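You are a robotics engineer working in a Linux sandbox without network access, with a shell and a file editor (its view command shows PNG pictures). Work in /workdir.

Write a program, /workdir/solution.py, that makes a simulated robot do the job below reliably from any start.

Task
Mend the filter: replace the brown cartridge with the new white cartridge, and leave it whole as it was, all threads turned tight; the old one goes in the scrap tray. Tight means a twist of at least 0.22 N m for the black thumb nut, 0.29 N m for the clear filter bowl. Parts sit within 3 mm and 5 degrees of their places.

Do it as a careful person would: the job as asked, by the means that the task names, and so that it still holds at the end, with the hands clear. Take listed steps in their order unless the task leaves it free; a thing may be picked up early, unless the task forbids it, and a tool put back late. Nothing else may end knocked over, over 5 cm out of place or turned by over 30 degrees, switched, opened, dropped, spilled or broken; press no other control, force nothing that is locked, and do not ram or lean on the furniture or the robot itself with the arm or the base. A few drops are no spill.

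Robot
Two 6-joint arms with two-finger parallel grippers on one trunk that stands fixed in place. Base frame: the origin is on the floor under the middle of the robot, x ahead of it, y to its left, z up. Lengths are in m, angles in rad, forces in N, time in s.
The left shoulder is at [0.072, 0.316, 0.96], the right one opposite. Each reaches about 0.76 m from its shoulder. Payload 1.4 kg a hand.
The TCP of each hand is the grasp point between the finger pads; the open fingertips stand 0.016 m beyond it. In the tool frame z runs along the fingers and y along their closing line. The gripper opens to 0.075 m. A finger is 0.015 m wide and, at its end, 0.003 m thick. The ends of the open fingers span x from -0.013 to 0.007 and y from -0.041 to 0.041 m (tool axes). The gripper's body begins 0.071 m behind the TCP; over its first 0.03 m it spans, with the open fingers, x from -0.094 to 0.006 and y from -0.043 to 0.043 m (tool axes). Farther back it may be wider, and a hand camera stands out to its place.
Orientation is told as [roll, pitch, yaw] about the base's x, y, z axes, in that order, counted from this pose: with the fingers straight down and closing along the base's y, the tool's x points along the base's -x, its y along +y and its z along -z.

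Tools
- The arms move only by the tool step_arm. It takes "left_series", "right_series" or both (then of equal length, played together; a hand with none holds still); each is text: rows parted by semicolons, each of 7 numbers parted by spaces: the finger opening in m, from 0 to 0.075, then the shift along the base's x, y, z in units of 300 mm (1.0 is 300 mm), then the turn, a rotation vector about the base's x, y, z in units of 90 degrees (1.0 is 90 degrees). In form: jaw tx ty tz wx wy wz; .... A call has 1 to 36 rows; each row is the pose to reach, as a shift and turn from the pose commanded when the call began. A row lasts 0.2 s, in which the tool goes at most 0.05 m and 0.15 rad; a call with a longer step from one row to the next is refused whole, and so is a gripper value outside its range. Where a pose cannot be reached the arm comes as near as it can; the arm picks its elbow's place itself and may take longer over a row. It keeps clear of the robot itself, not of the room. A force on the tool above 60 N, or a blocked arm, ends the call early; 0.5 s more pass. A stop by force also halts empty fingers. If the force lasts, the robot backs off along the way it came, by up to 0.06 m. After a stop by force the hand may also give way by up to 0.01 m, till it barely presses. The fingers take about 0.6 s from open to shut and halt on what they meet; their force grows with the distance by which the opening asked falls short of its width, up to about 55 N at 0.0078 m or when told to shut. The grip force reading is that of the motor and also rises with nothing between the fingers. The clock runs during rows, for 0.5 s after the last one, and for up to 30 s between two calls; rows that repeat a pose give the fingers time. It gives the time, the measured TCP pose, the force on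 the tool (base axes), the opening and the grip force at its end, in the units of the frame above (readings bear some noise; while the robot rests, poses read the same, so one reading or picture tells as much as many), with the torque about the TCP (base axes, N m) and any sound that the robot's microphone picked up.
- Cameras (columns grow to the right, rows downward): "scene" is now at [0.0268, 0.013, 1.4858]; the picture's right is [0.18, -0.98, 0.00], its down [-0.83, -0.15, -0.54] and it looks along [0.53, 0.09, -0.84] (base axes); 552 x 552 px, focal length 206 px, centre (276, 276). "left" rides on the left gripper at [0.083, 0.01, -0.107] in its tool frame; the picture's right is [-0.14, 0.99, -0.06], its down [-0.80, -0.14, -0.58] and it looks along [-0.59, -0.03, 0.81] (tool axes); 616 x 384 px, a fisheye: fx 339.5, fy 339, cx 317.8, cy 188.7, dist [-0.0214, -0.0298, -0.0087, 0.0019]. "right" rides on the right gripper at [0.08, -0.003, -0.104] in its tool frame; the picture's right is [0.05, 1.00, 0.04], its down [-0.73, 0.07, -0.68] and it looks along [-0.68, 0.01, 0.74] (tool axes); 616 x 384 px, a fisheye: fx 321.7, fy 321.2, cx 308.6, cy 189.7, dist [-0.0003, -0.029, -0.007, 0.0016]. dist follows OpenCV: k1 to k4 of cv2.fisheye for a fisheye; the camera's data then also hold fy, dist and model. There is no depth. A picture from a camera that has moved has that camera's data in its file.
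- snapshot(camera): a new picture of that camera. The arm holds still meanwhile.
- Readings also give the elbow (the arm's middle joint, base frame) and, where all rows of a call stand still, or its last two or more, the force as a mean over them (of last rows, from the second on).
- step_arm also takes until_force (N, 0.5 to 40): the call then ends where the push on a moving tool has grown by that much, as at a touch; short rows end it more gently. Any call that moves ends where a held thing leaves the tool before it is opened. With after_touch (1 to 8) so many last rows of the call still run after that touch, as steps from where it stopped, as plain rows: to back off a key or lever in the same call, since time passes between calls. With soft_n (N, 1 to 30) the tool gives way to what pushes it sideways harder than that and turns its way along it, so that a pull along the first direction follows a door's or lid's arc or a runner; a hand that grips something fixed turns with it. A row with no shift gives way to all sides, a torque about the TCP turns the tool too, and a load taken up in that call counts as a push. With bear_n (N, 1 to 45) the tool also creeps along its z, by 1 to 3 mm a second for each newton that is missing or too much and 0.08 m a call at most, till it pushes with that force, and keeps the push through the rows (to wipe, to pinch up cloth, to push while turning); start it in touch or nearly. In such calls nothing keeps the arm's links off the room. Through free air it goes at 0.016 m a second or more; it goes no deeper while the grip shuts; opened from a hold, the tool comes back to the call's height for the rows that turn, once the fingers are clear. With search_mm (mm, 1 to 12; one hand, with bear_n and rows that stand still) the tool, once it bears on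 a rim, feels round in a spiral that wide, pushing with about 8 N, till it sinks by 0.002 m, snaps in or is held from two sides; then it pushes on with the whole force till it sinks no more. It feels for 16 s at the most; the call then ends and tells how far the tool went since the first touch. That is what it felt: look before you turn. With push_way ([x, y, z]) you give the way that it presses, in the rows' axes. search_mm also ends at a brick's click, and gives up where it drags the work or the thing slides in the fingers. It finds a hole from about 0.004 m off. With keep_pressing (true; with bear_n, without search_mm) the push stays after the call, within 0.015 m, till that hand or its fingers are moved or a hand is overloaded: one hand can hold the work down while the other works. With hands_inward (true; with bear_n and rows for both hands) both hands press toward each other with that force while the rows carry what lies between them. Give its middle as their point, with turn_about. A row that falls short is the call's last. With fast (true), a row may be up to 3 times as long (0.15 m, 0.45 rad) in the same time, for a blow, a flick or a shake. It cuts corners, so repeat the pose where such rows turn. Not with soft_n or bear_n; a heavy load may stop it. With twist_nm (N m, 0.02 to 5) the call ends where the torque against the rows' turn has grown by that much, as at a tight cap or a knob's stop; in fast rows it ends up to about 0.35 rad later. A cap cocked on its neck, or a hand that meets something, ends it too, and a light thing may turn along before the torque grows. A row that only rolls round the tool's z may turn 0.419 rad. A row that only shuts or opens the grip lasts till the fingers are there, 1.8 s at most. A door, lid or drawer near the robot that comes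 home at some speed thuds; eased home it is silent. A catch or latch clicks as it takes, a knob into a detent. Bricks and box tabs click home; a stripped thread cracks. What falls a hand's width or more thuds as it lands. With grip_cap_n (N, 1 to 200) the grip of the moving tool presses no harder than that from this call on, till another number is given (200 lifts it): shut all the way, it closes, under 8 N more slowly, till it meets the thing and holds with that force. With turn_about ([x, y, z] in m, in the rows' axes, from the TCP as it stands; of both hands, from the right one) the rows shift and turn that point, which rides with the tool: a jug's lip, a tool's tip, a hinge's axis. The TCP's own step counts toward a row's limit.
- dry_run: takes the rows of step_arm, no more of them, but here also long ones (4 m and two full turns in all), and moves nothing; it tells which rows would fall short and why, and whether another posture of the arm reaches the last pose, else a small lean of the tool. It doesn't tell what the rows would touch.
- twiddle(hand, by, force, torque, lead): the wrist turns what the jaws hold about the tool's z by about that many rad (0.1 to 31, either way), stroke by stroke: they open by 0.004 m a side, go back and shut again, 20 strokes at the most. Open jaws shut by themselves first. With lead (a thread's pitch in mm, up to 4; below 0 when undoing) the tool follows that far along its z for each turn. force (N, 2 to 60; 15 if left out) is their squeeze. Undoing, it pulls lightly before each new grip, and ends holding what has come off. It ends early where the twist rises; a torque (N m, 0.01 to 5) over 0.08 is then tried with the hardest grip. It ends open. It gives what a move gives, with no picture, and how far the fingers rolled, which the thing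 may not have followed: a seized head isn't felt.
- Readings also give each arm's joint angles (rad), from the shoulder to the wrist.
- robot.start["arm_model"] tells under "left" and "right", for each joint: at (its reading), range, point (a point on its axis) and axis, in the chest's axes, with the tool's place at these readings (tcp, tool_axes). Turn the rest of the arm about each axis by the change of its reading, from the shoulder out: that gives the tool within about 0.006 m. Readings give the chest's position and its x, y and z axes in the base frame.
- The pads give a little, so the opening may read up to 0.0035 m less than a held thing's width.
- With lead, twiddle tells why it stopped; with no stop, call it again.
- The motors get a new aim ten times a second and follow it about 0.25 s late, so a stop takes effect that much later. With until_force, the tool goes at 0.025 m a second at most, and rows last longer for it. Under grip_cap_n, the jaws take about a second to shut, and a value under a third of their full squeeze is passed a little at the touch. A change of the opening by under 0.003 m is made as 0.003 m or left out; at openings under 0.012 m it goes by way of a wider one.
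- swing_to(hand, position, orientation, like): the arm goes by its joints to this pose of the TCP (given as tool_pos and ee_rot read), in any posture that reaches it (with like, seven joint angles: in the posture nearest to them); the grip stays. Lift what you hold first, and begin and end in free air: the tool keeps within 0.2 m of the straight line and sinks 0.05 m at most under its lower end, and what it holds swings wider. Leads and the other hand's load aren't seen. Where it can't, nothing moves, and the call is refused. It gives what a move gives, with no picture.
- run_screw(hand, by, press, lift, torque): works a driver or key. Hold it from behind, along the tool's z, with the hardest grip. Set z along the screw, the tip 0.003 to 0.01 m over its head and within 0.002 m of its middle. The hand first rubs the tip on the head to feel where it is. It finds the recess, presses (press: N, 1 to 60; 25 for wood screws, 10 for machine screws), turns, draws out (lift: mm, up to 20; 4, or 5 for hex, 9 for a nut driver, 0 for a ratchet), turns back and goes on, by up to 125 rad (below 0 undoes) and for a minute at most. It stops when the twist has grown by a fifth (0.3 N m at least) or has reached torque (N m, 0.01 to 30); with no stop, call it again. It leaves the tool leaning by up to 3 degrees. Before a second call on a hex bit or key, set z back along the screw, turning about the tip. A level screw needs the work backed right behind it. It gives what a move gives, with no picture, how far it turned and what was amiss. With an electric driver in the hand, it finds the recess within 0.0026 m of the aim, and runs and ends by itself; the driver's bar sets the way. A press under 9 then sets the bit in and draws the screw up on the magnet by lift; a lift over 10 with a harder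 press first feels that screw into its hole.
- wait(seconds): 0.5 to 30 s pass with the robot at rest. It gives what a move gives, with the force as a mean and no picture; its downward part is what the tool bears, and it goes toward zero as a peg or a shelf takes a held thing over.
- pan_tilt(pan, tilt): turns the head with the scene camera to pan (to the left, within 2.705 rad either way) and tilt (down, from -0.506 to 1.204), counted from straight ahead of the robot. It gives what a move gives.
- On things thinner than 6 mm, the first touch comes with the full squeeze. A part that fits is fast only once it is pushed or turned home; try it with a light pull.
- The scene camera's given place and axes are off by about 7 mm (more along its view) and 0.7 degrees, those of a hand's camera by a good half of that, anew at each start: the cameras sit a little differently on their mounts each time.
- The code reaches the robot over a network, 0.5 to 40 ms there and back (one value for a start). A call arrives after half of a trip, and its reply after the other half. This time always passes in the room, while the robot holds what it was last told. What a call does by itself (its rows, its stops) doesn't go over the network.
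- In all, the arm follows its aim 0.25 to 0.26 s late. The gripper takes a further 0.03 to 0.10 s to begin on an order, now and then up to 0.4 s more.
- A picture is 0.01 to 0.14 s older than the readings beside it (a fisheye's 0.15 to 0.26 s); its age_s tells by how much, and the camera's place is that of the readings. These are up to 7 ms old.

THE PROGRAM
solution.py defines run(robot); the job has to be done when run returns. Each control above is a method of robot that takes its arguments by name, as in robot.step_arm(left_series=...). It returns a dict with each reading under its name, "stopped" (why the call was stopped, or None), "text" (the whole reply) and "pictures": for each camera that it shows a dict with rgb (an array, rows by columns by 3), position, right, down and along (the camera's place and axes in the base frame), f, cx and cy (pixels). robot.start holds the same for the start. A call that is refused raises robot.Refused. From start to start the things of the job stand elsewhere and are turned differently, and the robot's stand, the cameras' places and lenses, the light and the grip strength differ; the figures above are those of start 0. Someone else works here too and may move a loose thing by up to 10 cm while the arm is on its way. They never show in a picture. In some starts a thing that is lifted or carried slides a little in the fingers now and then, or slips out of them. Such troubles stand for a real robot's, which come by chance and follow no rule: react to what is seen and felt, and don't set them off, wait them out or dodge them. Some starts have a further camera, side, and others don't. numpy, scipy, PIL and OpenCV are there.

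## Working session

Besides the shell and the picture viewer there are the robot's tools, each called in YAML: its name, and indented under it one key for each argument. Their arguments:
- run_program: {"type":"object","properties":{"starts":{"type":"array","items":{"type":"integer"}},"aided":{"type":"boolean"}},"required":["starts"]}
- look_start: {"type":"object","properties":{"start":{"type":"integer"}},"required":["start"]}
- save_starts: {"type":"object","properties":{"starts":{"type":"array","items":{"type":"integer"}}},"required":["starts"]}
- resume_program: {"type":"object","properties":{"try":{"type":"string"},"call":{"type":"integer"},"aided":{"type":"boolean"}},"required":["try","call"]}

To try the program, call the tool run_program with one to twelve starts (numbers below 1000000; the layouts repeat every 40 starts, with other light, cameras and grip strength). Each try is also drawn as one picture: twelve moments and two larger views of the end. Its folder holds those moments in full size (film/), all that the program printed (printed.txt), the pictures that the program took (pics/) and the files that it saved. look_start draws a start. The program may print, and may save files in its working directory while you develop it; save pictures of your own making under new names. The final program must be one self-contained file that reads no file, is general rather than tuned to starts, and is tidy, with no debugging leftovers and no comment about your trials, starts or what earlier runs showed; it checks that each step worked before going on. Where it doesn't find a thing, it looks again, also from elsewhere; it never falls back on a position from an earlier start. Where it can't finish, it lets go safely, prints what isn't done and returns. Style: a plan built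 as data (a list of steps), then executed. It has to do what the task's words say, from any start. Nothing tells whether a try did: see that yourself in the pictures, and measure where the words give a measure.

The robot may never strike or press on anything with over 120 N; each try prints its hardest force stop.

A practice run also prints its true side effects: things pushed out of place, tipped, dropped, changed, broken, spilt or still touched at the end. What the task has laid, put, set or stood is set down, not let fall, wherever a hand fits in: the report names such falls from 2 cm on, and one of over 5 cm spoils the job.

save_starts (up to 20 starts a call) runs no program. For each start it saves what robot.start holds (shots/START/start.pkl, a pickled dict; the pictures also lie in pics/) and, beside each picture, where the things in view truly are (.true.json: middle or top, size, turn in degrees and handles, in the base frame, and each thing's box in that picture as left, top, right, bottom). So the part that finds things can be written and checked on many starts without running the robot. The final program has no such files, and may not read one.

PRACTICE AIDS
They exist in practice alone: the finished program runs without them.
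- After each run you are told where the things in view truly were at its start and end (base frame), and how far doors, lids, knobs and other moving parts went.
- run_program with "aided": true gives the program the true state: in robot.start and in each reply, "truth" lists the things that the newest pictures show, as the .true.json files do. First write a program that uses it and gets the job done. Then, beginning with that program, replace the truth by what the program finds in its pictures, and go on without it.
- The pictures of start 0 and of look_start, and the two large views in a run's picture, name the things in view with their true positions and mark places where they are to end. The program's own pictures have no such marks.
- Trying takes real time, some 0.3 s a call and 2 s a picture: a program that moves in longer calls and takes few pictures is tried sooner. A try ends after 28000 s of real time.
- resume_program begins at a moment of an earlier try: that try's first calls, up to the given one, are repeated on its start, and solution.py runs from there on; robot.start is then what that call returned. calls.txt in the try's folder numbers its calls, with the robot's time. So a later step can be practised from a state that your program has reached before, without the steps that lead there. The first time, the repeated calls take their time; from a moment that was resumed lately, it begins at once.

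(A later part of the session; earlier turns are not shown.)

```bash
cd /workdir; cat > summ.py <<'E'
import json,glob,pickle,sys
for s in range(40):
    th={}
    for f in glob.glob(f'shots/{s}/pics/*.true.json'):
        for t in json.load(open(f))['things']:
            if 'centre' in t: th[t['name']]=t
    st=pickle.load(open(f'shots/{s}/start.pkl','rb'))
    print(s, list(st['pictures']), st['left_tool_pos'], st['right_tool_pos'])
    for n,t in th.items():
        print('   ',n,t['centre'],t.get('size'),t.get('yaw'),t.get('tilt'),t.get('foot_top_z'))
E
python3 summ.py; python3 -c "
import pickle
st=pickle.load(open('shots/0/start.pkl','rb'))
for k,v in st.items():
    if k!='pictures': print(repr(k),v)
print({k:v for k,v in st['pictures']['left'].items() if k!='rgb'})
"
```

```text
0 ['scene', 'right', 'left'] [0.1789, 0.5249, 0.9895] [0.2698, 0.0192, 0.9921]
    brass filter head [0.416, 0.303, 0.798] [0.133, 0.073, 0.116] -51.0 0 [0.74, 0.856]
    white cartridge [0.545, -0.204, 0.779] [0.039, 0.039, 0.059] 4.0 0 [0.749, 0.808]
    black thumb nut [0.416, 0.303, 0.853] [0.028, 0.028, 0.015] 0.0 0 [0.846, 0.861]
    clear filter bowl [0.416, 0.303, 0.824] [0.058, 0.058, 0.101] -51.0 0 [0.774, 0.874]
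    brown cartridge [0.416, 0.303, 0.815] [0.039, 0.039, 0.059] -51.0 0 [0.785, 0.845]
    scrap tray [0.473, 0.138, 0.752] [0.14, 0.167, 0.023] 73.0 0 [0.74, 0.763]
    hall door [-0.225, 0.616, 1.005] None None None None
1 ['scene', 'right', 'left'] [0.2734, 0.335, 0.9839] [0.268, 0.0362, 0.9845]
    brass filter head [0.449, 0.446, 0.791] [0.128, 0.07, 0.112] -134.0 0 [0.735, 0.847]
    white cartridge [0.578, -0.141, 0.772] [0.038, 0.038, 0.057] -168.0 0 [0.744, 0.801]
    black thumb nut [0.449, 0.446, 0.843] [0.027, 0.027, 0.014] -134.0 0 [0.836, 0.85]
    clear filter bowl [0.449, 0.446, 0.818] [0.056, 0.056, 0.097] 126.0 0 [0.77, 0.867]
    brown cartridge [0.449, 0.446, 0.808] [0.038, 0.038, 0.057] -134.0 0 [0.779, 0.836]
    scrap tray [0.524, 0.19, 0.747] [0.122, 0.17, 0.023] -71.0 0 [0.735, 0.759]
2 ['scene', 'right', 'left'] [0.3103, 0.2463, 0.9846] [0.267, -0.039, 1.0096]
    brass filter head [0.439, 0.271, 0.793] [0.127, 0.07, 0.111] -68.0 0 [0.737, 0.848]
    white cartridge [0.406, -0.378, 0.775] [0.038, 0.038, 0.057] 13.0 0 [0.746, 0.803]
    black thumb nut [0.439, 0.271, 0.846] [0.026, 0.026, 0.014] 111.0 0 [0.839, 0.853]
    clear filter bowl [0.439, 0.271, 0.82] [0.056, 0.056, 0.096] -140.0 0 [0.772, 0.868]
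    brown cartridge [0.439, 0.271, 0.809] [0.038, 0.038, 0.057] -68.0 0 [0.78, 0.837]
    scrap tray [0.43, 0.042, 0.75] [0.125, 0.172, 0.026] -95.0 0 [0.737, 0.763]
    filter leaflet [0.687, 0.194, 0.867] [0.411, 0.188, 0.26] -90.0 0 [0.737, 0.997]
3 ['scene', 'right', 'left'] [0.3251, 0.2217, 0.99] [0.2684, -0.0424, 0.9904]
    brass filter head [0.442, 0.244, 0.797] [0.129, 0.071, 0.113] -109.0 0 [0.74, 0.853]
    white cartridge [0.444, -0.353, 0.778] [0.038, 0.038, 0.057] -122.0 0 [0.749, 0.806]
    black thumb nut [0.442, 0.244, 0.849] [0.027, 0.027, 0.014] -109.0 0 [0.842, 0.856]
    clear filter bowl [0.442, 0.244, 0.822] [0.056, 0.056, 0.098] -109.0 0 [0.773, 0.871]
    brown cartridge [0.442, 0.244, 0.813] [0.038, 0.038, 0.057] -109.0 0 [0.784, 0.842]
    scrap tray [0.513, -0.007, 0.753] [0.137, 0.162, 0.025] -38.0 0 [0.74, 0.765]
4 ['scene', 'right', 'left'] [0.3004, 0.256, 0.982] [0.2662, -0.0334, 0.9841]
    brass filter head [0.536, 0.267, 0.791] [0.126, 0.069, 0.11] -118.0 0 [0.736, 0.846]
    white cartridge [0.57, -0.282, 0.773] [0.037, 0.037, 0.056] 60.0 0 [0.745, 0.801]
    black thumb nut [0.536, 0.267, 0.843] [0.026, 0.026, 0.014] -160.0 0 [0.836, 0.85]
    clear filter bowl [0.536, 0.267, 0.817] [0.055, 0.055, 0.095] 46.0 0 [0.77, 0.865]
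    brown cartridge [0.536, 0.267, 0.807] [0.037, 0.037, 0.056] -118.0 0 [0.779, 0.835]
    scrap tray [0.516, 0.068, 0.749] [0.131, 0.166, 0.026] -73.0 0 [0.736, 0.762]
    filter parts tray [0.577, -0.208, 0.743] [0.268, 0.287, 0.013] -71.0 0 [0.736, 0.75]
5 ['scene', 'right', 'left'] [0.2565, 0.4648, 0.9932] [0.3042, -0.1311, 0.9989]
    brass filter head [0.483, 0.111, 0.803] [0.135, 0.074, 0.118] -86.0 0 [0.744, 0.862]
    white cartridge [0.277, -0.363, 0.783] [0.04, 0.04, 0.06] 13.0 0 [0.753, 0.813]
    black thumb nut [0.483, 0.111, 0.86] [0.028, 0.028, 0.015] -113.0 0 [0.853, 0.867]
    clear filter bowl [0.483, 0.111, 0.831] [0.059, 0.059, 0.102] 150.0 0 [0.781, 0.882]
    brown cartridge [0.483, 0.111, 0.82] [0.04, 0.04, 0.06] -86.0 0 [0.79, 0.85]
    scrap tray [0.439, -0.124, 0.757] [0.125, 0.156, 0.026] 127.0 0 [0.744, 0.771]
    hall door [0.293, 0.747, 1.009] None None None None
    filter parts tray [0.309, -0.375, 0.751] [0.259, 0.277, 0.013] -131.0 0 [0.744, 0.757]
    filter leaflet [0.713, -0.202, 0.88] [0.428, 0.196, 0.27] -129.0 0 [0.744, 1.015]
6 ['scene', 'right', 'left'] [0.3315, 0.2168, 0.9808] [0.2657, -0.0571, 0.9811]
    brass filter head [0.489, 0.25, 0.787] [0.132, 0.072, 0.115] -116.0 0 [0.73, 0.845]
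    white cartridge [0.557, -0.319, 0.768] [0.039, 0.039, 0.058] 86.0 0 [0.739, 0.798]
    black thumb nut [0.489, 0.25, 0.841] [0.027, 0.027, 0.015] -116.0 0 [0.833, 0.848]
    clear filter bowl [0.489, 0.25, 0.813] [0.057, 0.057, 0.099] -116.0 0 [0.763, 0.863]
    brown cartridge [0.489, 0.25, 0.804] [0.039, 0.039, 0.058] -116.0 0 [0.775, 0.833]
    scrap tray [0.561, 0.066, 0.743] [0.137, 0.15, 0.027] -99.0 0 [0.73, 0.757]
    filter parts tray [0.615, -0.205, 0.737] [0.288, 0.309, 0.014] -77.0 0 [0.73, 0.744]
7 ['scene', 'right', 'left'] [0.2716, 0.0052, 0.9942] [0.2901, -0.3008, 0.991]
    brass filter head [0.401, -0.007, 0.798] [0.131, 0.072, 0.115] -117.0 0 [0.741, 0.856]
    white cartridge [0.125, -0.516, 0.779] [0.039, 0.039, 0.058] -82.0 0 [0.75, 0.808]
    black thumb nut [0.401, -0.007, 0.853] [0.027, 0.027, 0.015] -17.0 0 [0.845, 0.86]
    clear filter bowl [0.401, -0.007, 0.825] [0.057, 0.057, 0.099] 67.0 0 [0.776, 0.875]
    brown cartridge [0.401, -0.007, 0.815] [0.039, 0.039, 0.058] -117.0 0 [0.786, 0.844]
    scrap tray [0.311, -0.16, 0.754] [0.134, 0.161, 0.027] -98.0 0 [0.741, 0.768]
    filter parts tray [0.236, -0.496, 0.748] [0.283, 0.303, 0.014] -122.0 0 [0.741, 0.755]
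    filter leaflet [0.627, -0.265, 0.877] [0.432, 0.198, 0.273] -120.0 0 [0.741, 1.014]
8 ['scene', 'right', 'left'] [0.1739, 0.5277, 0.988] [0.2705, 0.0137, 0.992]
    brass filter head [0.419, 0.324, 0.797] [0.131, 0.072, 0.115] -134.0 0 [0.74, 0.855]
    white cartridge [0.483, -0.195, 0.778] [0.039, 0.039, 0.058] -128.0 0 [0.749, 0.807]
    black thumb nut [0.419, 0.324, 0.851] [0.027, 0.027, 0.015] -13.0 0 [0.843, 0.858]
    clear filter bowl [0.419, 0.324, 0.824] [0.057, 0.057, 0.099] -11.0 0 [0.774, 0.873]
    brown cartridge [0.419, 0.324, 0.814] [0.039, 0.039, 0.058] -134.0 0 [0.785, 0.843]
    scrap tray [0.459, 0.086, 0.752] [0.123, 0.153, 0.023] -78.0 0 [0.74, 0.764]
    hall door [-0.149, 0.676, 1.005] None None None None
    filter parts tray [0.567, -0.149, 0.747] [0.273, 0.293, 0.014] -85.0 0 [0.74, 0.754]
9 ['scene', 'right', 'left'] [0.307, 0.2503, 0.9848] [0.2661, -0.0511, 0.986]
    brass filter head [0.519, 0.259, 0.791] [0.133, 0.073, 0.116] -62.0 0 [0.733, 0.849]
    white cartridge [0.401, -0.342, 0.772] [0.039, 0.039, 0.059] 128.0 0 [0.742, 0.801]
    black thumb nut [0.519, 0.259, 0.845] [0.028, 0.028, 0.015] -62.0 0 [0.837, 0.852]
    clear filter bowl [0.519, 0.259, 0.818] [0.058, 0.058, 0.1] 34.0 0 [0.767, 0.868]
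    brown cartridge [0.519, 0.259, 0.808] [0.039, 0.039, 0.059] -62.0 0 [0.778, 0.837]
    scrap tray [0.423, 0.044, 0.746] [0.13, 0.158, 0.026] -121.0 0 [0.733, 0.759]
    filter parts tray [0.504, -0.24, 0.74] [0.296, 0.317, 0.015] -81.0 0 [0.733, 0.748]
10 ['scene', 'right', 'left'] [0.296, 0.2631, 0.9906] [0.263, -0.0756, 0.9915]
    brass filter head [0.432, 0.209, 0.8] [0.125, 0.068, 0.109] -61.0 0 [0.746, 0.855]
    white cartridge [0.561, -0.319, 0.782] [0.037, 0.037, 0.055] 19.0 0 [0.754, 0.81]
    black thumb nut [0.432, 0.209, 0.852] [0.026, 0.026, 0.014] -36.0 0 [0.845, 0.859]
    clear filter bowl [0.432, 0.209, 0.825] [0.054, 0.054, 0.094] 57.0 0 [0.778, 0.872]
    brown cartridge [0.432, 0.209, 0.816] [0.037, 0.037, 0.055] -61.0 0 [0.788, 0.844]
    scrap tray [0.457, 0.006, 0.759] [0.122, 0.163, 0.026] -118.0 0 [0.746, 0.771]
    filter parts tray [0.58, -0.28, 0.752] [0.265, 0.284, 0.013] -96.0 0 [0.746, 0.759]
11 ['scene', 'right', 'left'] [0.2466, 0.3055, 0.9829] [0.27, 0.0024, 0.9857]
    brass filter head [0.355, 0.267, 0.792] [0.127, 0.07, 0.111] -144.0 0 [0.737, 0.848]
    white cartridge [0.392, -0.268, 0.774] [0.038, 0.038, 0.057] -1.0 0 [0.746, 0.803]
    black thumb nut [0.355, 0.267, 0.845] [0.026, 0.026, 0.014] 179.0 0 [0.838, 0.852]
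    clear filter bowl [0.355, 0.267, 0.817] [0.056, 0.056, 0.096] -144.0 0 [0.769, 0.865]
    brown cartridge [0.355, 0.267, 0.808] [0.038, 0.038, 0.057] -144.0 0 [0.78, 0.837]
    scrap tray [0.386, 0.037, 0.75] [0.129, 0.153, 0.026] -99.0 0 [0.737, 0.763]
    filter parts tray [0.495, -0.245, 0.744] [0.288, 0.309, 0.014] -114.0 0 [0.737, 0.751]
    filter leaflet [0.664, 0.153, 0.875] [0.436, 0.2, 0.276] -96.0 0 [0.737, 1.012]
12 ['scene', 'right', 'left'] [0.3128, 0.347, 0.9946] [0.2696, -0.0053, 0.9953]
    brass filter head [0.486, 0.33, 0.803] [0.125, 0.069, 0.11] -111.0 0 [0.748, 0.858]
    white cartridge [0.551, -0.162, 0.784] [0.037, 0.037, 0.056] -98.0 0 [0.757, 0.812]
    black thumb nut [0.486, 0.33, 0.854] [0.026, 0.026, 0.014] -8.0 0 [0.847, 0.861]
    clear filter bowl [0.486, 0.33, 0.827] [0.055, 0.055, 0.095] -111.0 0 [0.78, 0.875]
    brown cartridge [0.486, 0.33, 0.819] [0.037, 0.037, 0.056] -111.0 0 [0.791, 0.847]
    scrap tray [0.493, 0.13, 0.76] [0.14, 0.167, 0.024] -96.0 0 [0.748, 0.772]
13 ['scene', 'right', 'left'] [0.3334, 0.2703, 1.0182] [0.2693, 0.02, 0.9873]
    brass filter head [0.365, 0.255, 0.791] [0.135, 0.074, 0.118] -91.0 0 [0.732, 0.85]
    white cartridge [0.456, -0.282, 0.771] [0.04, 0.04, 0.06] 114.0 0 [0.741, 0.801]
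    black thumb nut [0.365, 0.255, 0.847] [0.028, 0.028, 0.015] 73.0 0 [0.84, 0.855]
    clear filter bowl [0.365, 0.255, 0.818] [0.059, 0.059, 0.102] 75.0 0 [0.767, 0.869]
    brown cartridge [0.365, 0.255, 0.808] [0.04, 0.04, 0.06] -91.0 0 [0.778, 0.838]
    scrap tray [0.409, 0.07, 0.743] [0.12, 0.164, 0.023] -88.0 0 [0.732, 0.755]
    filter leaflet [0.646, 0.198, 0.862] [0.414, 0.19, 0.261] -86.0 0 [0.732, 0.993]
    filter parts tray [0.543, -0.202, 0.739] [0.296, 0.318, 0.015] -107.0 0 [0.732, 0.747]
14 ['scene', 'right', 'left'] [0.2307, 0.4896, 1.0265] [0.261, -0.0777, 0.9813]
    brass filter head [0.515, 0.188, 0.79] [0.125, 0.069, 0.11] -96.0 0 [0.735, 0.845]
    white cartridge [0.531, -0.343, 0.772] [0.037, 0.037, 0.056] -25.0 0 [0.744, 0.8]
    black thumb nut [0.515, 0.188, 0.841] [0.026, 0.026, 0.014] -96.0 0 [0.834, 0.848]
    clear filter bowl [0.515, 0.188, 0.817] [0.055, 0.055, 0.095] 171.0 0 [0.769, 0.864]
    brown cartridge [0.515, 0.188, 0.806] [0.037, 0.037, 0.056] -96.0 0 [0.778, 0.834]
    hall door [-0.113, 0.63, 1.0] None None None None
    scrap tray [0.524, 0.008, 0.748] [0.135, 0.159, 0.025] -92.0 0 [0.735, 0.76]
15 ['scene', 'right', 'left'] [0.2744, 0.3447, 0.9887] [0.2698, -0.0024, 0.991]
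    brass filter head [0.423, 0.315, 0.798] [0.127, 0.07, 0.111] -74.0 0 [0.742, 0.853]
    white cartridge [0.613, -0.159, 0.779] [0.038, 0.038, 0.056] -149.0 0 [0.75, 0.807]
    black thumb nut [0.423, 0.315, 0.85] [0.026, 0.026, 0.014] -29.0 0 [0.843, 0.857]
    clear filter bowl [0.423, 0.315, 0.822] [0.056, 0.056, 0.096] -74.0 0 [0.774, 0.87]
    brown cartridge [0.423, 0.315, 0.814] [0.038, 0.038, 0.056] -74.0 0 [0.785, 0.842]
    scrap tray [0.566, 0.138, 0.754] [0.123, 0.155, 0.025] 25.0 0 [0.742, 0.767]
16 ['scene', 'right', 'left'] [0.2975, 0.2623, 0.994] [0.2693, -0.0217, 0.9955]
    brass filter head [0.439, 0.227, 0.8] [0.134, 0.073, 0.117] -78.0 0 [0.741, 0.858]
    white cartridge [0.499, -0.213, 0.78] [0.04, 0.04, 0.059] 161.0 0 [0.75, 0.81]
    black thumb nut [0.439, 0.227, 0.854] [0.028, 0.028, 0.015] 1.0 0 [0.846, 0.861]
    clear filter bowl [0.439, 0.227, 0.827] [0.058, 0.058, 0.101] 61.0 0 [0.776, 0.877]
    brown cartridge [0.439, 0.227, 0.816] [0.04, 0.04, 0.059] -78.0 0 [0.787, 0.846]
    scrap tray [0.497, 0.072, 0.754] [0.138, 0.15, 0.026] -73.0 0 [0.741, 0.767]
    filter leaflet [0.654, 0.265, 0.873] [0.419, 0.192, 0.265] -76.0 0 [0.741, 1.006]
    filter parts tray [0.579, -0.174, 0.748] [0.287, 0.307, 0.014] -87.0 0 [0.741, 0.756]
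17 ['scene', 'right', 'left'] [0.2631, 0.3314, 0.9941] [0.2704, -0.0067, 0.9974]
    brass filter head [0.451, 0.34, 0.801] [0.133, 0.073, 0.116] -93.0 0 [0.743, 0.859]
    white cartridge [0.549, -0.186, 0.782] [0.039, 0.039, 0.059] 165.0 0 [0.752, 0.811]
    black thumb nut [0.451, 0.34, 0.856] [0.028, 0.028, 0.015] -125.0 0 [0.849, 0.863]
    clear filter bowl [0.451, 0.34, 0.828] [0.058, 0.058, 0.101] 66.0 0 [0.778, 0.879]
    brown cartridge [0.451, 0.34, 0.818] [0.039, 0.039, 0.059] -93.0 0 [0.788, 0.847]
    scrap tray [0.414, 0.138, 0.755] [0.135, 0.164, 0.025] -88.0 0 [0.743, 0.768]
    filter parts tray [0.593, -0.091, 0.75] [0.288, 0.309, 0.014] -86.0 0 [0.743, 0.757]
18 ['scene', 'right', 'left'] [0.2261, 0.5001, 0.9943] [0.266, -0.0498, 0.9985]
    brass filter head [0.483, 0.246, 0.804] [0.132, 0.073, 0.116] -109.0 0 [0.746, 0.862]
    white cartridge [0.435, -0.378, 0.784] [0.039, 0.039, 0.059] 135.0 0 [0.754, 0.813]
    black thumb nut [0.483, 0.246, 0.86] [0.027, 0.027, 0.015] -138.0 0 [0.852, 0.867]
    clear filter bowl [0.483, 0.246, 0.83] [0.058, 0.058, 0.1] -109.0 0 [0.78, 0.88]
    brown cartridge [0.483, 0.246, 0.821] [0.039, 0.039, 0.059] -109.0 0 [0.791, 0.85]
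    scrap tray [0.453, -0.022, 0.758] [0.135, 0.173, 0.025] 64.0 0 [0.746, 0.771]
    hall door [0.01, 0.73, 1.011] None None None None
    filter parts tray [0.555, -0.297, 0.753] [0.26, 0.278, 0.013] -98.0 0 [0.746, 0.759]
19 ['scene', 'right', 'left'] [0.2923, 0.1614, 0.9889] [0.2587, -0.0825, 0.989]
    brass filter head [0.472, 0.206, 0.795] [0.132, 0.073, 0.116] -173.0 0 [0.737, 0.853]
    white cartridge [0.561, -0.275, 0.775] [0.039, 0.039, 0.059] 13.0 0 [0.746, 0.805]
    black thumb nut [0.472, 0.206, 0.85] [0.027, 0.027, 0.015] -2.0 0 [0.843, 0.858]
    clear filter bowl [0.472, 0.206, 0.823] [0.058, 0.058, 0.1] 13.0 0 [0.773, 0.873]
    brown cartridge [0.472, 0.206, 0.812] [0.039, 0.039, 0.059] -173.0 0 [0.783, 0.841]
    scrap tray [0.502, 0.024, 0.749] [0.125, 0.162, 0.023] -105.0 0 [0.737, 0.761]
20 ['scene', 'right', 'left'] [0.3409, 0.3196, 0.9811] [0.2689, 0.0032, 0.9828]
    brass filter head [0.483, 0.281, 0.79] [0.125, 0.069, 0.11] -135.0 0 [0.736, 0.845]
    white cartridge [0.424, -0.242, 0.773] [0.037, 0.037, 0.056] -62.0 0 [0.745, 0.801]
    black thumb nut [0.483, 0.281, 0.841] [0.026, 0.026, 0.014] -135.0 0 [0.834, 0.848]
    clear filter bowl [0.483, 0.281, 0.815] [0.055, 0.055, 0.095] -135.0 0 [0.768, 0.862]
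    brown cartridge [0.483, 0.281, 0.806] [0.037, 0.037, 0.056] -135.0 0 [0.778, 0.834]
    scrap tray [0.496, 0.049, 0.749] [0.136, 0.166, 0.026] -83.0 0 [0.736, 0.761]
    filter leaflet [0.699, 0.236, 0.859] [0.39, 0.179, 0.246] -91.0 0 [0.736, 0.982]
    filter parts tray [0.512, -0.211, 0.743] [0.293, 0.314, 0.015] -88.0 0 [0.736, 0.75]
21 ['scene', 'right', 'left'] [0.258, 0.3301, 1.0086] [0.3974, -0.3046, 0.8839]
    brass filter head [0.433, 0.367, 0.794] [0.129, 0.071, 0.113] -25.0 0 [0.737, 0.85]
    white cartridge [0.521, -0.101, 0.775] [0.038, 0.038, 0.057] -9.0 0 [0.747, 0.804]
    black thumb nut [0.433, 0.367, 0.847] [0.027, 0.027, 0.014] 175.0 0 [0.84, 0.854]
    clear filter bowl [0.433, 0.367, 0.82] [0.056, 0.056, 0.098] 33.0 0 [0.771, 0.868]
< truncated lines 179-200 >
..., 0.299, 0.795] [0.132, 0.072, 0.115] -58.0 0 [0.738, 0.853]
    white cartridge [0.424, -0.233, 0.775] [0.039, 0.039, 0.058] -38.0 0 [0.746, 0.805]
    black thumb nut [0.513, 0.299, 0.85] [0.027, 0.027, 0.015] 144.0 0 [0.843, 0.857]
    clear filter bowl [0.513, 0.299, 0.821] [0.057, 0.057, 0.099] -58.0 0 [0.771, 0.87]
    brown cartridge [0.513, 0.299, 0.812] [0.039, 0.039, 0.058] -58.0 0 [0.782, 0.841]
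    scrap tray [0.453, 0.083, 0.749] [0.14, 0.148, 0.024] 175.0 0 [0.738, 0.761]
    hall door [-0.063, 0.795, 1.003] None None None None
    filter parts tray [0.534, -0.181, 0.744] [0.267, 0.286, 0.013] -103.0 0 [0.738, 0.751]
25 ['scene', 'right', 'left'] [0.2978, 0.1513, 0.999] [0.2993, -0.1414, 0.9989]
    brass filter head [0.358, 0.136, 0.805] [0.133, 0.073, 0.116] -34.0 0 [0.747, 0.863]
    white cartridge [0.325, -0.351, 0.785] [0.039, 0.039, 0.059] -74.0 0 [0.756, 0.815]
    black thumb nut [0.358, 0.136, 0.858] [0.028, 0.028, 0.015] -34.0 0 [0.851, 0.866]
    clear filter bowl [0.358, 0.136, 0.831] [0.058, 0.058, 0.1] 48.0 0 [0.781, 0.882]
    brown cartridge [0.358, 0.136, 0.821] [0.039, 0.039, 0.059] -34.0 0 [0.792, 0.851]
    scrap tray [0.349, -0.063, 0.759] [0.134, 0.163, 0.025] -102.0 0 [0.747, 0.772]
    filter parts tray [0.4, -0.322, 0.754] [0.283, 0.303, 0.014] -100.0 0 [0.747, 0.761]
    filter leaflet [0.602, 0.101, 0.879] [0.42, 0.193, 0.265] -101.0 0 [0.747, 1.012]
26 ['scene', 'right', 'left'] [0.256, 0.2981, 0.9995] [0.3962, -0.2963, 0.8842]
    brass filter head [0.534, 0.286, 0.807] [0.133, 0.073, 0.117] -117.0 0 [0.749, 0.866]
    white cartridge [0.444, -0.166, 0.788] [0.039, 0.039, 0.059] -147.0 0 [0.758, 0.818]
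    black thumb nut [0.534, 0.286, 0.861] [0.028, 0.028, 0.015] -117.0 0 [0.854, 0.868]
    clear filter bowl [0.534, 0.286, 0.833] [0.058, 0.058, 0.101] -117.0 0 [0.783, 0.884]
    brown cartridge [0.534, 0.286, 0.824] [0.039, 0.039, 0.059] -117.0 0 [0.794, 0.854]
    filter parts tray [0.582, -0.142, 0.756] [0.291, 0.312, 0.015] -113.0 0 [0.749, 0.764]
    scrap tray [0.41, 0.131, 0.761] [0.133, 0.149, 0.024] -89.0 0 [0.749, 0.773]
27 ['scene', 'right', 'left'] [0.3131, 0.3428, 1.0306] [0.3909, -0.3025, 0.8842]
    brass filter head [0.38, 0.413, 0.802] [0.125, 0.069, 0.11] -120.0 0 [0.748, 0.857]
    white cartridge [0.461, -0.148, 0.785] [0.037, 0.037, 0.056] -146.0 0 [0.757, 0.813]
    black thumb nut [0.38, 0.413, 0.853] [0.026, 0.026, 0.014] -120.0 0 [0.846, 0.86]
    clear filter bowl [0.38, 0.413, 0.827] [0.055, 0.055, 0.095] -120.0 0 [0.78, 0.874]
    brown cartridge [0.38, 0.413, 0.818] [0.037, 0.037, 0.056] -120.0 0 [0.79, 0.846]
    filter parts tray [0.529, -0.137, 0.755] [0.285, 0.305, 0.014] -87.0 0 [0.748, 0.762]
    scrap tray [0.392, 0.206, 0.761] [0.131, 0.156, 0.027] -108.0 0 [0.748, 0.774]
    filter leaflet [0.678, 0.317, 0.883] [0.429, 0.197, 0.271] -96.0 0 [0.748, 1.019]
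28 ['scene', 'right', 'left'] [0.3323, 0.3747, 0.9794] [0.2664, 0.0356, 0.9814]
    brass filter head [0.452, 0.388, 0.788] [0.126, 0.069, 0.11] -35.0 0 [0.733, 0.843]
    white cartridge [0.397, -0.268, 0.77] [0.037, 0.037, 0.056] 119.0 0 [0.742, 0.798]
    black thumb nut [0.452, 0.388, 0.839] [0.026, 0.026, 0.014] 113.0 0 [0.832, 0.846]
    clear filter bowl [0.452, 0.388, 0.814] [0.055, 0.055, 0.095] 145.0 0 [0.766, 0.861]
    brown cartridge [0.452, 0.388, 0.804] [0.037, 0.037, 0.056] -35.0 0 [0.776, 0.832]
    scrap tray [0.413, 0.102, 0.744] [0.124, 0.161, 0.023] 47.0 0 [0.733, 0.756]
    filter parts tray [0.471, -0.208, 0.74] [0.276, 0.296, 0.014] -90.0 0 [0.733, 0.747]
    filter leaflet [0.702, 0.173, 0.862] [0.409, 0.187, 0.258] -117.0 0 [0.733, 0.991]
29 ['scene', 'right', 'left'] [0.2092, 0.5152, 0.9947] [0.2675, -0.0473, 0.9968]
    brass filter head [0.45, 0.262, 0.803] [0.132, 0.072, 0.115] -38.0 0 [0.745, 0.86]
    white cartridge [0.49, -0.278, 0.783] [0.039, 0.039, 0.059] -135.0 0 [0.754, 0.812]
    black thumb nut [0.45, 0.262, 0.858] [0.027, 0.027, 0.015] -74.0 0 [0.851, 0.865]
    clear filter bowl [0.45, 0.262, 0.828] [0.058, 0.058, 0.1] -38.0 0 [0.778, 0.878]
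    brown cartridge [0.45, 0.262, 0.819] [0.039, 0.039, 0.059] -38.0 0 [0.79, 0.849]
    scrap tray [0.432, 0.036, 0.756] [0.129, 0.172, 0.023] 19.0 0 [0.745, 0.768]
30 ['scene', 'right', 'left'] [0.2886, 0.3166, 0.9933] [0.2695, -0.0154, 0.9961]
    brass filter head [0.375, 0.241, 0.8] [0.133, 0.073, 0.116] -125.0 0 [0.742, 0.858]
    white cartridge [0.365, -0.233, 0.78] [0.039, 0.039, 0.059] 49.0 0 [0.75, 0.809]
    black thumb nut [0.375, 0.241, 0.856] [0.028, 0.028, 0.015] -134.0 0 [0.849, 0.863]
    clear filter bowl [0.375, 0.241, 0.826] [0.058, 0.058, 0.1] -125.0 0 [0.776, 0.876]
    brown cartridge [0.375, 0.241, 0.817] [0.039, 0.039, 0.059] -125.0 0 [0.787, 0.846]
    scrap tray [0.375, 0.032, 0.754] [0.135, 0.167, 0.025] 170.0 0 [0.742, 0.766]
    filter parts tray [0.462, -0.224, 0.748] [0.265, 0.284, 0.013] -100.0 0 [0.742, 0.755]
    filter leaflet [0.675, 0.18, 0.865] [0.39, 0.179, 0.246] -92.0 0 [0.742, 0.988]
31 ['scene', 'right', 'left'] [0.2688, 0.288, 0.9857] [0.2688, 0.0352, 0.9888]
    brass filter head [0.192, 0.509, 0.796] [0.125, 0.068, 0.109] -95.0 0 [0.741, 0.85]
    white cartridge [0.504, -0.072, 0.778] [0.037, 0.037, 0.055] 80.0 0 [0.751, 0.806]
    black thumb nut [0.192, 0.509, 0.848] [0.026, 0.026, 0.014] 168.0 0 [0.841, 0.855]
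    clear filter bowl [0.192, 0.509, 0.821] [0.054, 0.054, 0.094] 28.0 0 [0.774, 0.868]
    brown cartridge [0.192, 0.509, 0.812] [0.037, 0.037, 0.055] -95.0 0 [0.784, 0.839]
    scrap tray [0.29, 0.254, 0.754] [0.138, 0.163, 0.024] 72.0 0 [0.741, 0.766]
    filter leaflet [0.561, 0.412, 0.879] [0.436, 0.2, 0.276] -78.0 0 [0.741, 1.017]
    filter parts tray [0.528, -0.02, 0.749] [0.288, 0.309, 0.014] -75.0 0 [0.741, 0.756]
32 ['scene', 'right', 'left'] [0.1611, 0.5438, 0.979] [0.3974, -0.3043, 0.8839]
    brass filter head [0.405, 0.391, 0.789] [0.132, 0.072, 0.115] -82.0 0 [0.731, 0.846]
    white cartridge [0.508, -0.211, 0.769] [0.039, 0.039, 0.059] -178.0 0 [0.74, 0.799]
    black thumb nut [0.405, 0.391, 0.842] [0.027, 0.027, 0.015] -82.0 0 [0.835, 0.849]
    clear filter bowl [0.405, 0.391, 0.816] [0.058, 0.058, 0.1] 145.0 0 [0.766, 0.866]
    brown cartridge [0.405, 0.391, 0.805] [0.039, 0.039, 0.059] -82.0 0 [0.776, 0.835]
    filter parts tray [0.617, -0.165, 0.738] [0.283, 0.303, 0.014] -79.0 0 [0.731, 0.745]
    hall door [-0.192, 0.661, 0.996] None None None None
    scrap tray [0.524, 0.086, 0.744] [0.133, 0.148, 0.026] -172.0 0 [0.731, 0.757]
33 ['scene', 'right', 'left'] [0.2847, 0.2767, 0.9803] [0.2692, -0.0182, 0.9829]
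    brass filter head [0.445, 0.223, 0.79] [0.126, 0.069, 0.11] -117.0 0 [0.735, 0.845]
    white cartridge [0.362, -0.303, 0.772] [0.037, 0.037, 0.056] -39.0 0 [0.744, 0.8]
    black thumb nut [0.445, 0.223, 0.842] [0.026, 0.026, 0.014] 112.0 0 [0.835, 0.849]
    clear filter bowl [0.445, 0.223, 0.815] [0.055, 0.055, 0.096] -117.0 0 [0.767, 0.862]
    brown cartridge [0.445, 0.223, 0.806] [0.037, 0.037, 0.056] -117.0 0 [0.778, 0.834]
    scrap tray [0.408, 0.056, 0.748] [0.124, 0.15, 0.026] 12.0 0 [0.735, 0.761]
    filter parts tray [0.439, -0.228, 0.742] [0.288, 0.309, 0.014] -102.0 0 [0.735, 0.749]
    filter leaflet [0.657, 0.136, 0.868] [0.421, 0.193, 0.266] -104.0 0 [0.735, 1.001]
34 ['scene', 'right', 'left'] [0.3228, 0.2711, 0.9872] [0.267, -0.042, 0.9885]
    brass filter head [0.442, 0.236, 0.793] [0.134, 0.073, 0.117] -70.0 0 [0.734, 0.851]
    white cartridge [0.449, -0.283, 0.773] [0.04, 0.04, 0.059] -37.0 0 [0.744, 0.803]
    black thumb nut [0.442, 0.236, 0.848] [0.028, 0.028, 0.015] -162.0 0 [0.84, 0.855]
    clear filter bowl [0.442, 0.236, 0.819] [0.058, 0.058, 0.101] -70.0 0 [0.768, 0.869]
    brown cartridge [0.442, 0.236, 0.81] [0.04, 0.04, 0.059] -70.0 0 [0.78, 0.839]
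    scrap tray [0.458, 0.077, 0.747] [0.124, 0.153, 0.024] -93.0 0 [0.734, 0.759]
    filter parts tray [0.579, -0.196, 0.742] [0.288, 0.309, 0.014] -101.0 0 [0.734, 0.749]
    filter leaflet [0.719, 0.188, 0.87] [0.43, 0.197, 0.271] -102.0 0 [0.734, 1.006]
35 ['scene', 'right', 'left'] [0.26, 0.3395, 0.9811] [0.2675, 0.0337, 0.9848]
    brass filter head [0.393, 0.321, 0.791] [0.126, 0.069, 0.11] -77.0 0 [0.736, 0.846]
    white cartridge [0.514, -0.208, 0.772] [0.037, 0.037, 0.056] 140.0 0 [0.744, 0.8]
    black thumb nut [0.393, 0.321, 0.842] [0.026, 0.026, 0.014] -77.0 0 [0.835, 0.849]
    clear filter bowl [0.393, 0.321, 0.816] [0.055, 0.055, 0.095] 8.0 0 [0.769, 0.864]
    brown cartridge [0.393, 0.321, 0.807] [0.037, 0.037, 0.056] -77.0 0 [0.779, 0.835]
    scrap tray [0.443, 0.12, 0.749] [0.135, 0.154, 0.027] -88.0 0 [0.736, 0.763]
    filter parts tray [0.565, -0.134, 0.743] [0.26, 0.279, 0.013] -75.0 0 [0.736, 0.749]
36 ['scene', 'right', 'left'] [0.306, 0.388, 0.9883] [0.3105, -0.2431, 0.9887]
    brass filter head [0.423, 0.0, 0.796] [0.13, 0.072, 0.114] -159.0 0 [0.739, 0.853]
    white cartridge [0.115, -0.53, 0.777] [0.039, 0.039, 0.058] -88.0 0 [0.748, 0.806]
    black thumb nut [0.423, 0.0, 0.848] [0.027, 0.027, 0.014] -159.0 0 [0.841, 0.855]
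    clear filter bowl [0.423, 0.0, 0.822] [0.057, 0.057, 0.099] -43.0 0 [0.773, 0.871]
    brown cartridge [0.423, 0.0, 0.812] [0.039, 0.039, 0.058] -159.0 0 [0.783, 0.841]
    scrap tray [0.263, -0.195, 0.751] [0.125, 0.169, 0.026] -165.0 0 [0.739, 0.764]
    hall door [0.291, 0.661, 1.004] None None None None
    filter leaflet [0.568, -0.293, 0.868] [0.41, 0.188, 0.259] -151.0 0 [0.739, 0.998]
    filter parts tray [0.191, -0.489, 0.746] [0.288, 0.309, 0.014] -124.0 0 [0.739, 0.753]
37 ['scene', 'right', 'left'] [0.2487, 0.1081, 1.0311] [0.2814, -0.1776, 1.0119]
    brass filter head [0.483, 0.077, 0.787] [0.126, 0.069, 0.11] -144.0 0 [0.732, 0.843]
    black thumb nut [0.483, 0.077, 0.839] [0.026, 0.026, 0.014] 75.0 0 [0.832, 0.846]
    clear filter bowl [0.483, 0.077, 0.812] [0.055, 0.055, 0.095] -144.0 0 [0.764, 0.86]
    brown cartridge [0.483, 0.077, 0.803] [0.037, 0.037, 0.056] -144.0 0 [0.775, 0.831]
    scrap tray [0.325, -0.161, 0.745] [0.125, 0.159, 0.027] -91.0 0 [0.732, 0.759]
    filter parts tray [0.247, -0.451, 0.739] [0.279, 0.299, 0.014] -133.0 0 [0.732, 0.746]
    filter leaflet [0.623, -0.238, 0.865] [0.421, 0.193, 0.266] -123.0 0 [0.732, 0.998]
38 ['scene', 'right', 'left'] [0.1564, 0.5367, 0.997] [0.3975, -0.3043, 0.8839]
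    brass filter head [0.455, 0.452, 0.806] [0.134, 0.074, 0.117] -47.0 0 [0.748, 0.865]
    white cartridge [0.574, -0.164, 0.786] [0.04, 0.04, 0.06] -3.0 0 [0.756, 0.816]
    black thumb nut [0.455, 0.452, 0.861] [0.028, 0.028, 0.015] 178.0 0 [0.854, 0.869]
    clear filter bowl [0.455, 0.452, 0.833] [0.059, 0.059, 0.101] -47.0 0 [0.782, 0.883]
    brown cartridge [0.455, 0.452, 0.823] [0.04, 0.04, 0.06] -47.0 0 [0.793, 0.853]
    filter parts tray [0.587, -0.105, 0.754] [0.261, 0.28, 0.013] -76.0 0 [0.748, 0.761]
    hall door [-0.229, 0.723, 1.013] None None None None
39 ['scene', 'right', 'left'] [0.1855, 0.5264, 0.9919] [0.2696, 0.0153, 0.9927]
    brass filter head [0.474, 0.297, 0.798] [0.128, 0.07, 0.112] -37.0 0 [0.742, 0.854]
    white cartridge [0.599, -0.196, 0.779] [0.038, 0.038, 0.057] -111.0 0 [0.751, 0.808]
    black thumb nut [0.474, 0.297, 0.851] [0.027, 0.027, 0.014] -34.0 0 [0.844, 0.858]
    clear filter bowl [0.474, 0.297, 0.824] [0.056, 0.056, 0.097] 88.0 0 [0.776, 0.873]
    brown cartridge [0.474, 0.297, 0.814] [0.038, 0.038, 0.057] -37.0 0 [0.786, 0.843]
    scrap tray [0.432, 0.101, 0.754] [0.129, 0.169, 0.024] -60.0 0 [0.742, 0.766]
'stopped' None
'text' t: 0.0
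left_tool_pos: [0.1789, 0.5249, 0.9895]
left_ee_rot: [0.005, 0.009, 0.007]
left_contact_force: [-0.6, 0.4, 0.1]
left_torque: [-0.02, 0.0, -0.04]
left_finger_gap: 0.075
left_gripper_force: 0.1
left_joint angles: [-0.939, 0.023, 0.0, 1.766, 1.354, 1.581, -0.932]
left_elbow: [0.075, 0.3211, 1.2241]
right_tool_pos: [0.2698, 0.0192, 0.9921]
right_ee_rot: [0.0, -0.007, 0.018]
right_contact_force: [0.0, -0.7, 0.0]
right_torque: [0.02, -0.01, -0.03]
right_finger_gap: 0.075
right_gripper_force: 0.1
right_joint angles: [0.902, 0.559, 0.0, 1.056, 1.522, 1.576, 0.885]
right_elbow: [0.1591, -0.174, 1.1838]
chest position: [0.0001, 0.0001, 0.9599]
chest axes: [[1.0, 0.0, 0.0], [0.0, 1.0, 0.0], [0.0, 0.0, 1.0]]
head pan, tilt: [0.176, 1.002]
't' 0.0
'left_tool_pos' [0.1789, 0.5249, 0.9895]
'left_ee_rot' [0.005, 0.009, 0.007]
'left_contact_force' [-0.6, 0.4, 0.1]
'left_torque' [-0.02, 0.0, -0.04]
'left_finger_gap' 0.075
'left_gripper_force' 0.1
'left_joint angles' [-0.939, 0.023, 0.0, 1.766, 1.354, 1.581, -0.932]
'left_elbow' [0.075, 0.3211, 1.2241]
'right_tool_pos' [0.2698, 0.0192, 0.9921]
'right_ee_rot' [0.0, -0.007, 0.018]
'right_contact_force' [0.0, -0.7, 0.0]
'right_torque' [0.02, -0.01, -0.03]
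'right_finger_gap' 0.075
'right_gripper_force' 0.1
'right_joint angles' [0.902, 0.559, 0.0, 1.056, 1.522, 1.576, 0.885]
'right_elbow' [0.1591, -0.174, 1.1838]
'chest position' [0.0001, 0.0001, 0.9599]
'chest axes' [[1.0, 0.0, 0.0], [0.0, 1.0, 0.0], [0.0, 0.0, 1.0]]
'head pan, tilt' [0.176, 1.002]
'arm_model' {'left': {'at': [-0.93899, 0.02269, 0.00017, 1.76627, 1.3535, 1.58092, -0.93166], 'range': [[-2.58309, 3.01942], [-1.53589, 2.05949], [0.0, 0.0], [0.03491, 3.05433], [-1.53589, 1.53589], [0.03491, 3.10669], [-2.05949, 2.05949]], 'point': [[0.06, 0.3, -0.0409], [0.0718, 0.3161, 0.0], [0.0718, 0.3161, 0.0], [0.0754, 0.321, 0.2639], [0.2243, 0.5245, 0.2695], [0.2476, 0.5563, 0.1954], [0.2239, 0.5246, 0.1602]], 'axis': [[0.0, 0.0, -1.0], [-0.807, 0.5906, 0.0], [0.0, 0.0, 0.0], [-0.807, 0.5906, 0.0], [-0.807, 0.5906, 0.0], [0.5906, 0.807, -0.001], [0.0088, -0.0052, 0.9999]], 'slides': [False, False, False, False, False, False, False], 'tcp': [0.1788, 0.525, 0.0295], 'tool_axes': [[-0.9999, -0.0074, 0.0087], [-0.0073, 1.0, 0.0053], [-0.0088, 0.0052, -0.9999]]}, 'right': {'at': [0.90216, 0.5592, 0.0, 1.05662, 1.52158, 1.57673, 0.88541], 'range': [[-2.58309, 3.01942], [-1.53589, 2.05949], [0.0, 0.0], [0.03491, 3.05433], [-1.53589, 1.53589], [0.03491, 3.10669], [-2.05949, 2.05949]], 'point': [[0.06, -0.3, -0.0409], [0.0724, -0.2843, 0.0], [0.0724, -0.2843, 0.0], [0.1592, -0.1744, 0.2238], [0.3126, 0.0198, 0.2727], [0.3373, 0.051, 0.1988], [0.3131, 0.02, 0.1634]], 'axis': [[0.0, 0.0, 1.0], [-0.7847, 0.6198, 0.0], [0.0, 0.0, 0.0], [-0.7847, 0.6198, 0.0], [-0.7847, 0.6198, 0.0], [-0.6198, -0.7847, -0.0042], [0.0072, -0.0004, -1.0]], 'slides': [False, False, False, False, False, False, False], 'tcp': [0.27, 0.0192, 0.0321], 'tool_axes': [[-0.9998, -0.0168, -0.0072], [-0.0168, 0.9999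, -0.0005], [0.0072, -0.0004, -1.0]]}}
{'position': array([0.0977, 0.5331, 1.0968]), 'right': array([0.1293, 0.9897, 0.0623]), 'down': array([ 0.8045, -0.1415,  0.5769]), 'along': array([ 0.5798, -0.0245, -0.8144]), 'f': 339.5, 'cx': 317.8, 'cy': 188.7, 'fy': 339.0, 'dist': array([-0.0214, -0.0298, -0.0087,  0.0019]), 'model': 'fisheye', 'age_s': 0.188}
```

```bash
cd /workdir; mkdir -p v; cat > mont.py <<'E'
import sys,cv2,numpy as np
def mont(files,out,cols=3,scale=1.0,crop=None,labels=None):
    ims=[]
    for i,f in enumerate(files):
        im=cv2.imread(f) if isinstance(f,str) else f
        if crop: im=im[crop[1]:crop[3],crop[0]:crop[2]]
        if scale!=1: im=cv2.resize(im,None,fx=scale,fy=scale,interpolation=cv2.INTER_CUBIC if scale>1 else cv2.INTER_AREA)
        im=im.copy()
        lab=labels[i] if labels else (f.split('/')[-1] if isinstance(f,str) else str(i))
        cv2.putText(im,str(lab),(3,14),0,0.45,(0,255,255),1)
        ims.append(im)
    h=max(i.shape[0] for i in ims); w=max(i.shape[1] for i in ims)
    rows=(len(ims)+cols-1)//cols
    M=np.zeros((rows*h,cols*w,3),np.uint8)
    for k,im in enumerate(ims):
        M[(k//cols)*h:(k//cols)*h+im.shape[0],(k%cols)*w:(k%cols)*w+im.shape[1]]=im
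    cv2.imwrite(out,M)
if __name__=='__main__':
    mont(sys.argv[4:],sys.argv[1],int(sys.argv[2]),float(sys.argv[3]))
E
python3 -c "
from mont import *
S=[1,2,5,7,11,21,25,27,31,36,37,38]
mont([f'shots/{s}/pics/000_scene.png' for s in S],'v/a.png',4,1.2,(80,100,470,380),S)
"; ls shots/*/pics/*side* 2>/dev/null
```

```text
(no output)
```

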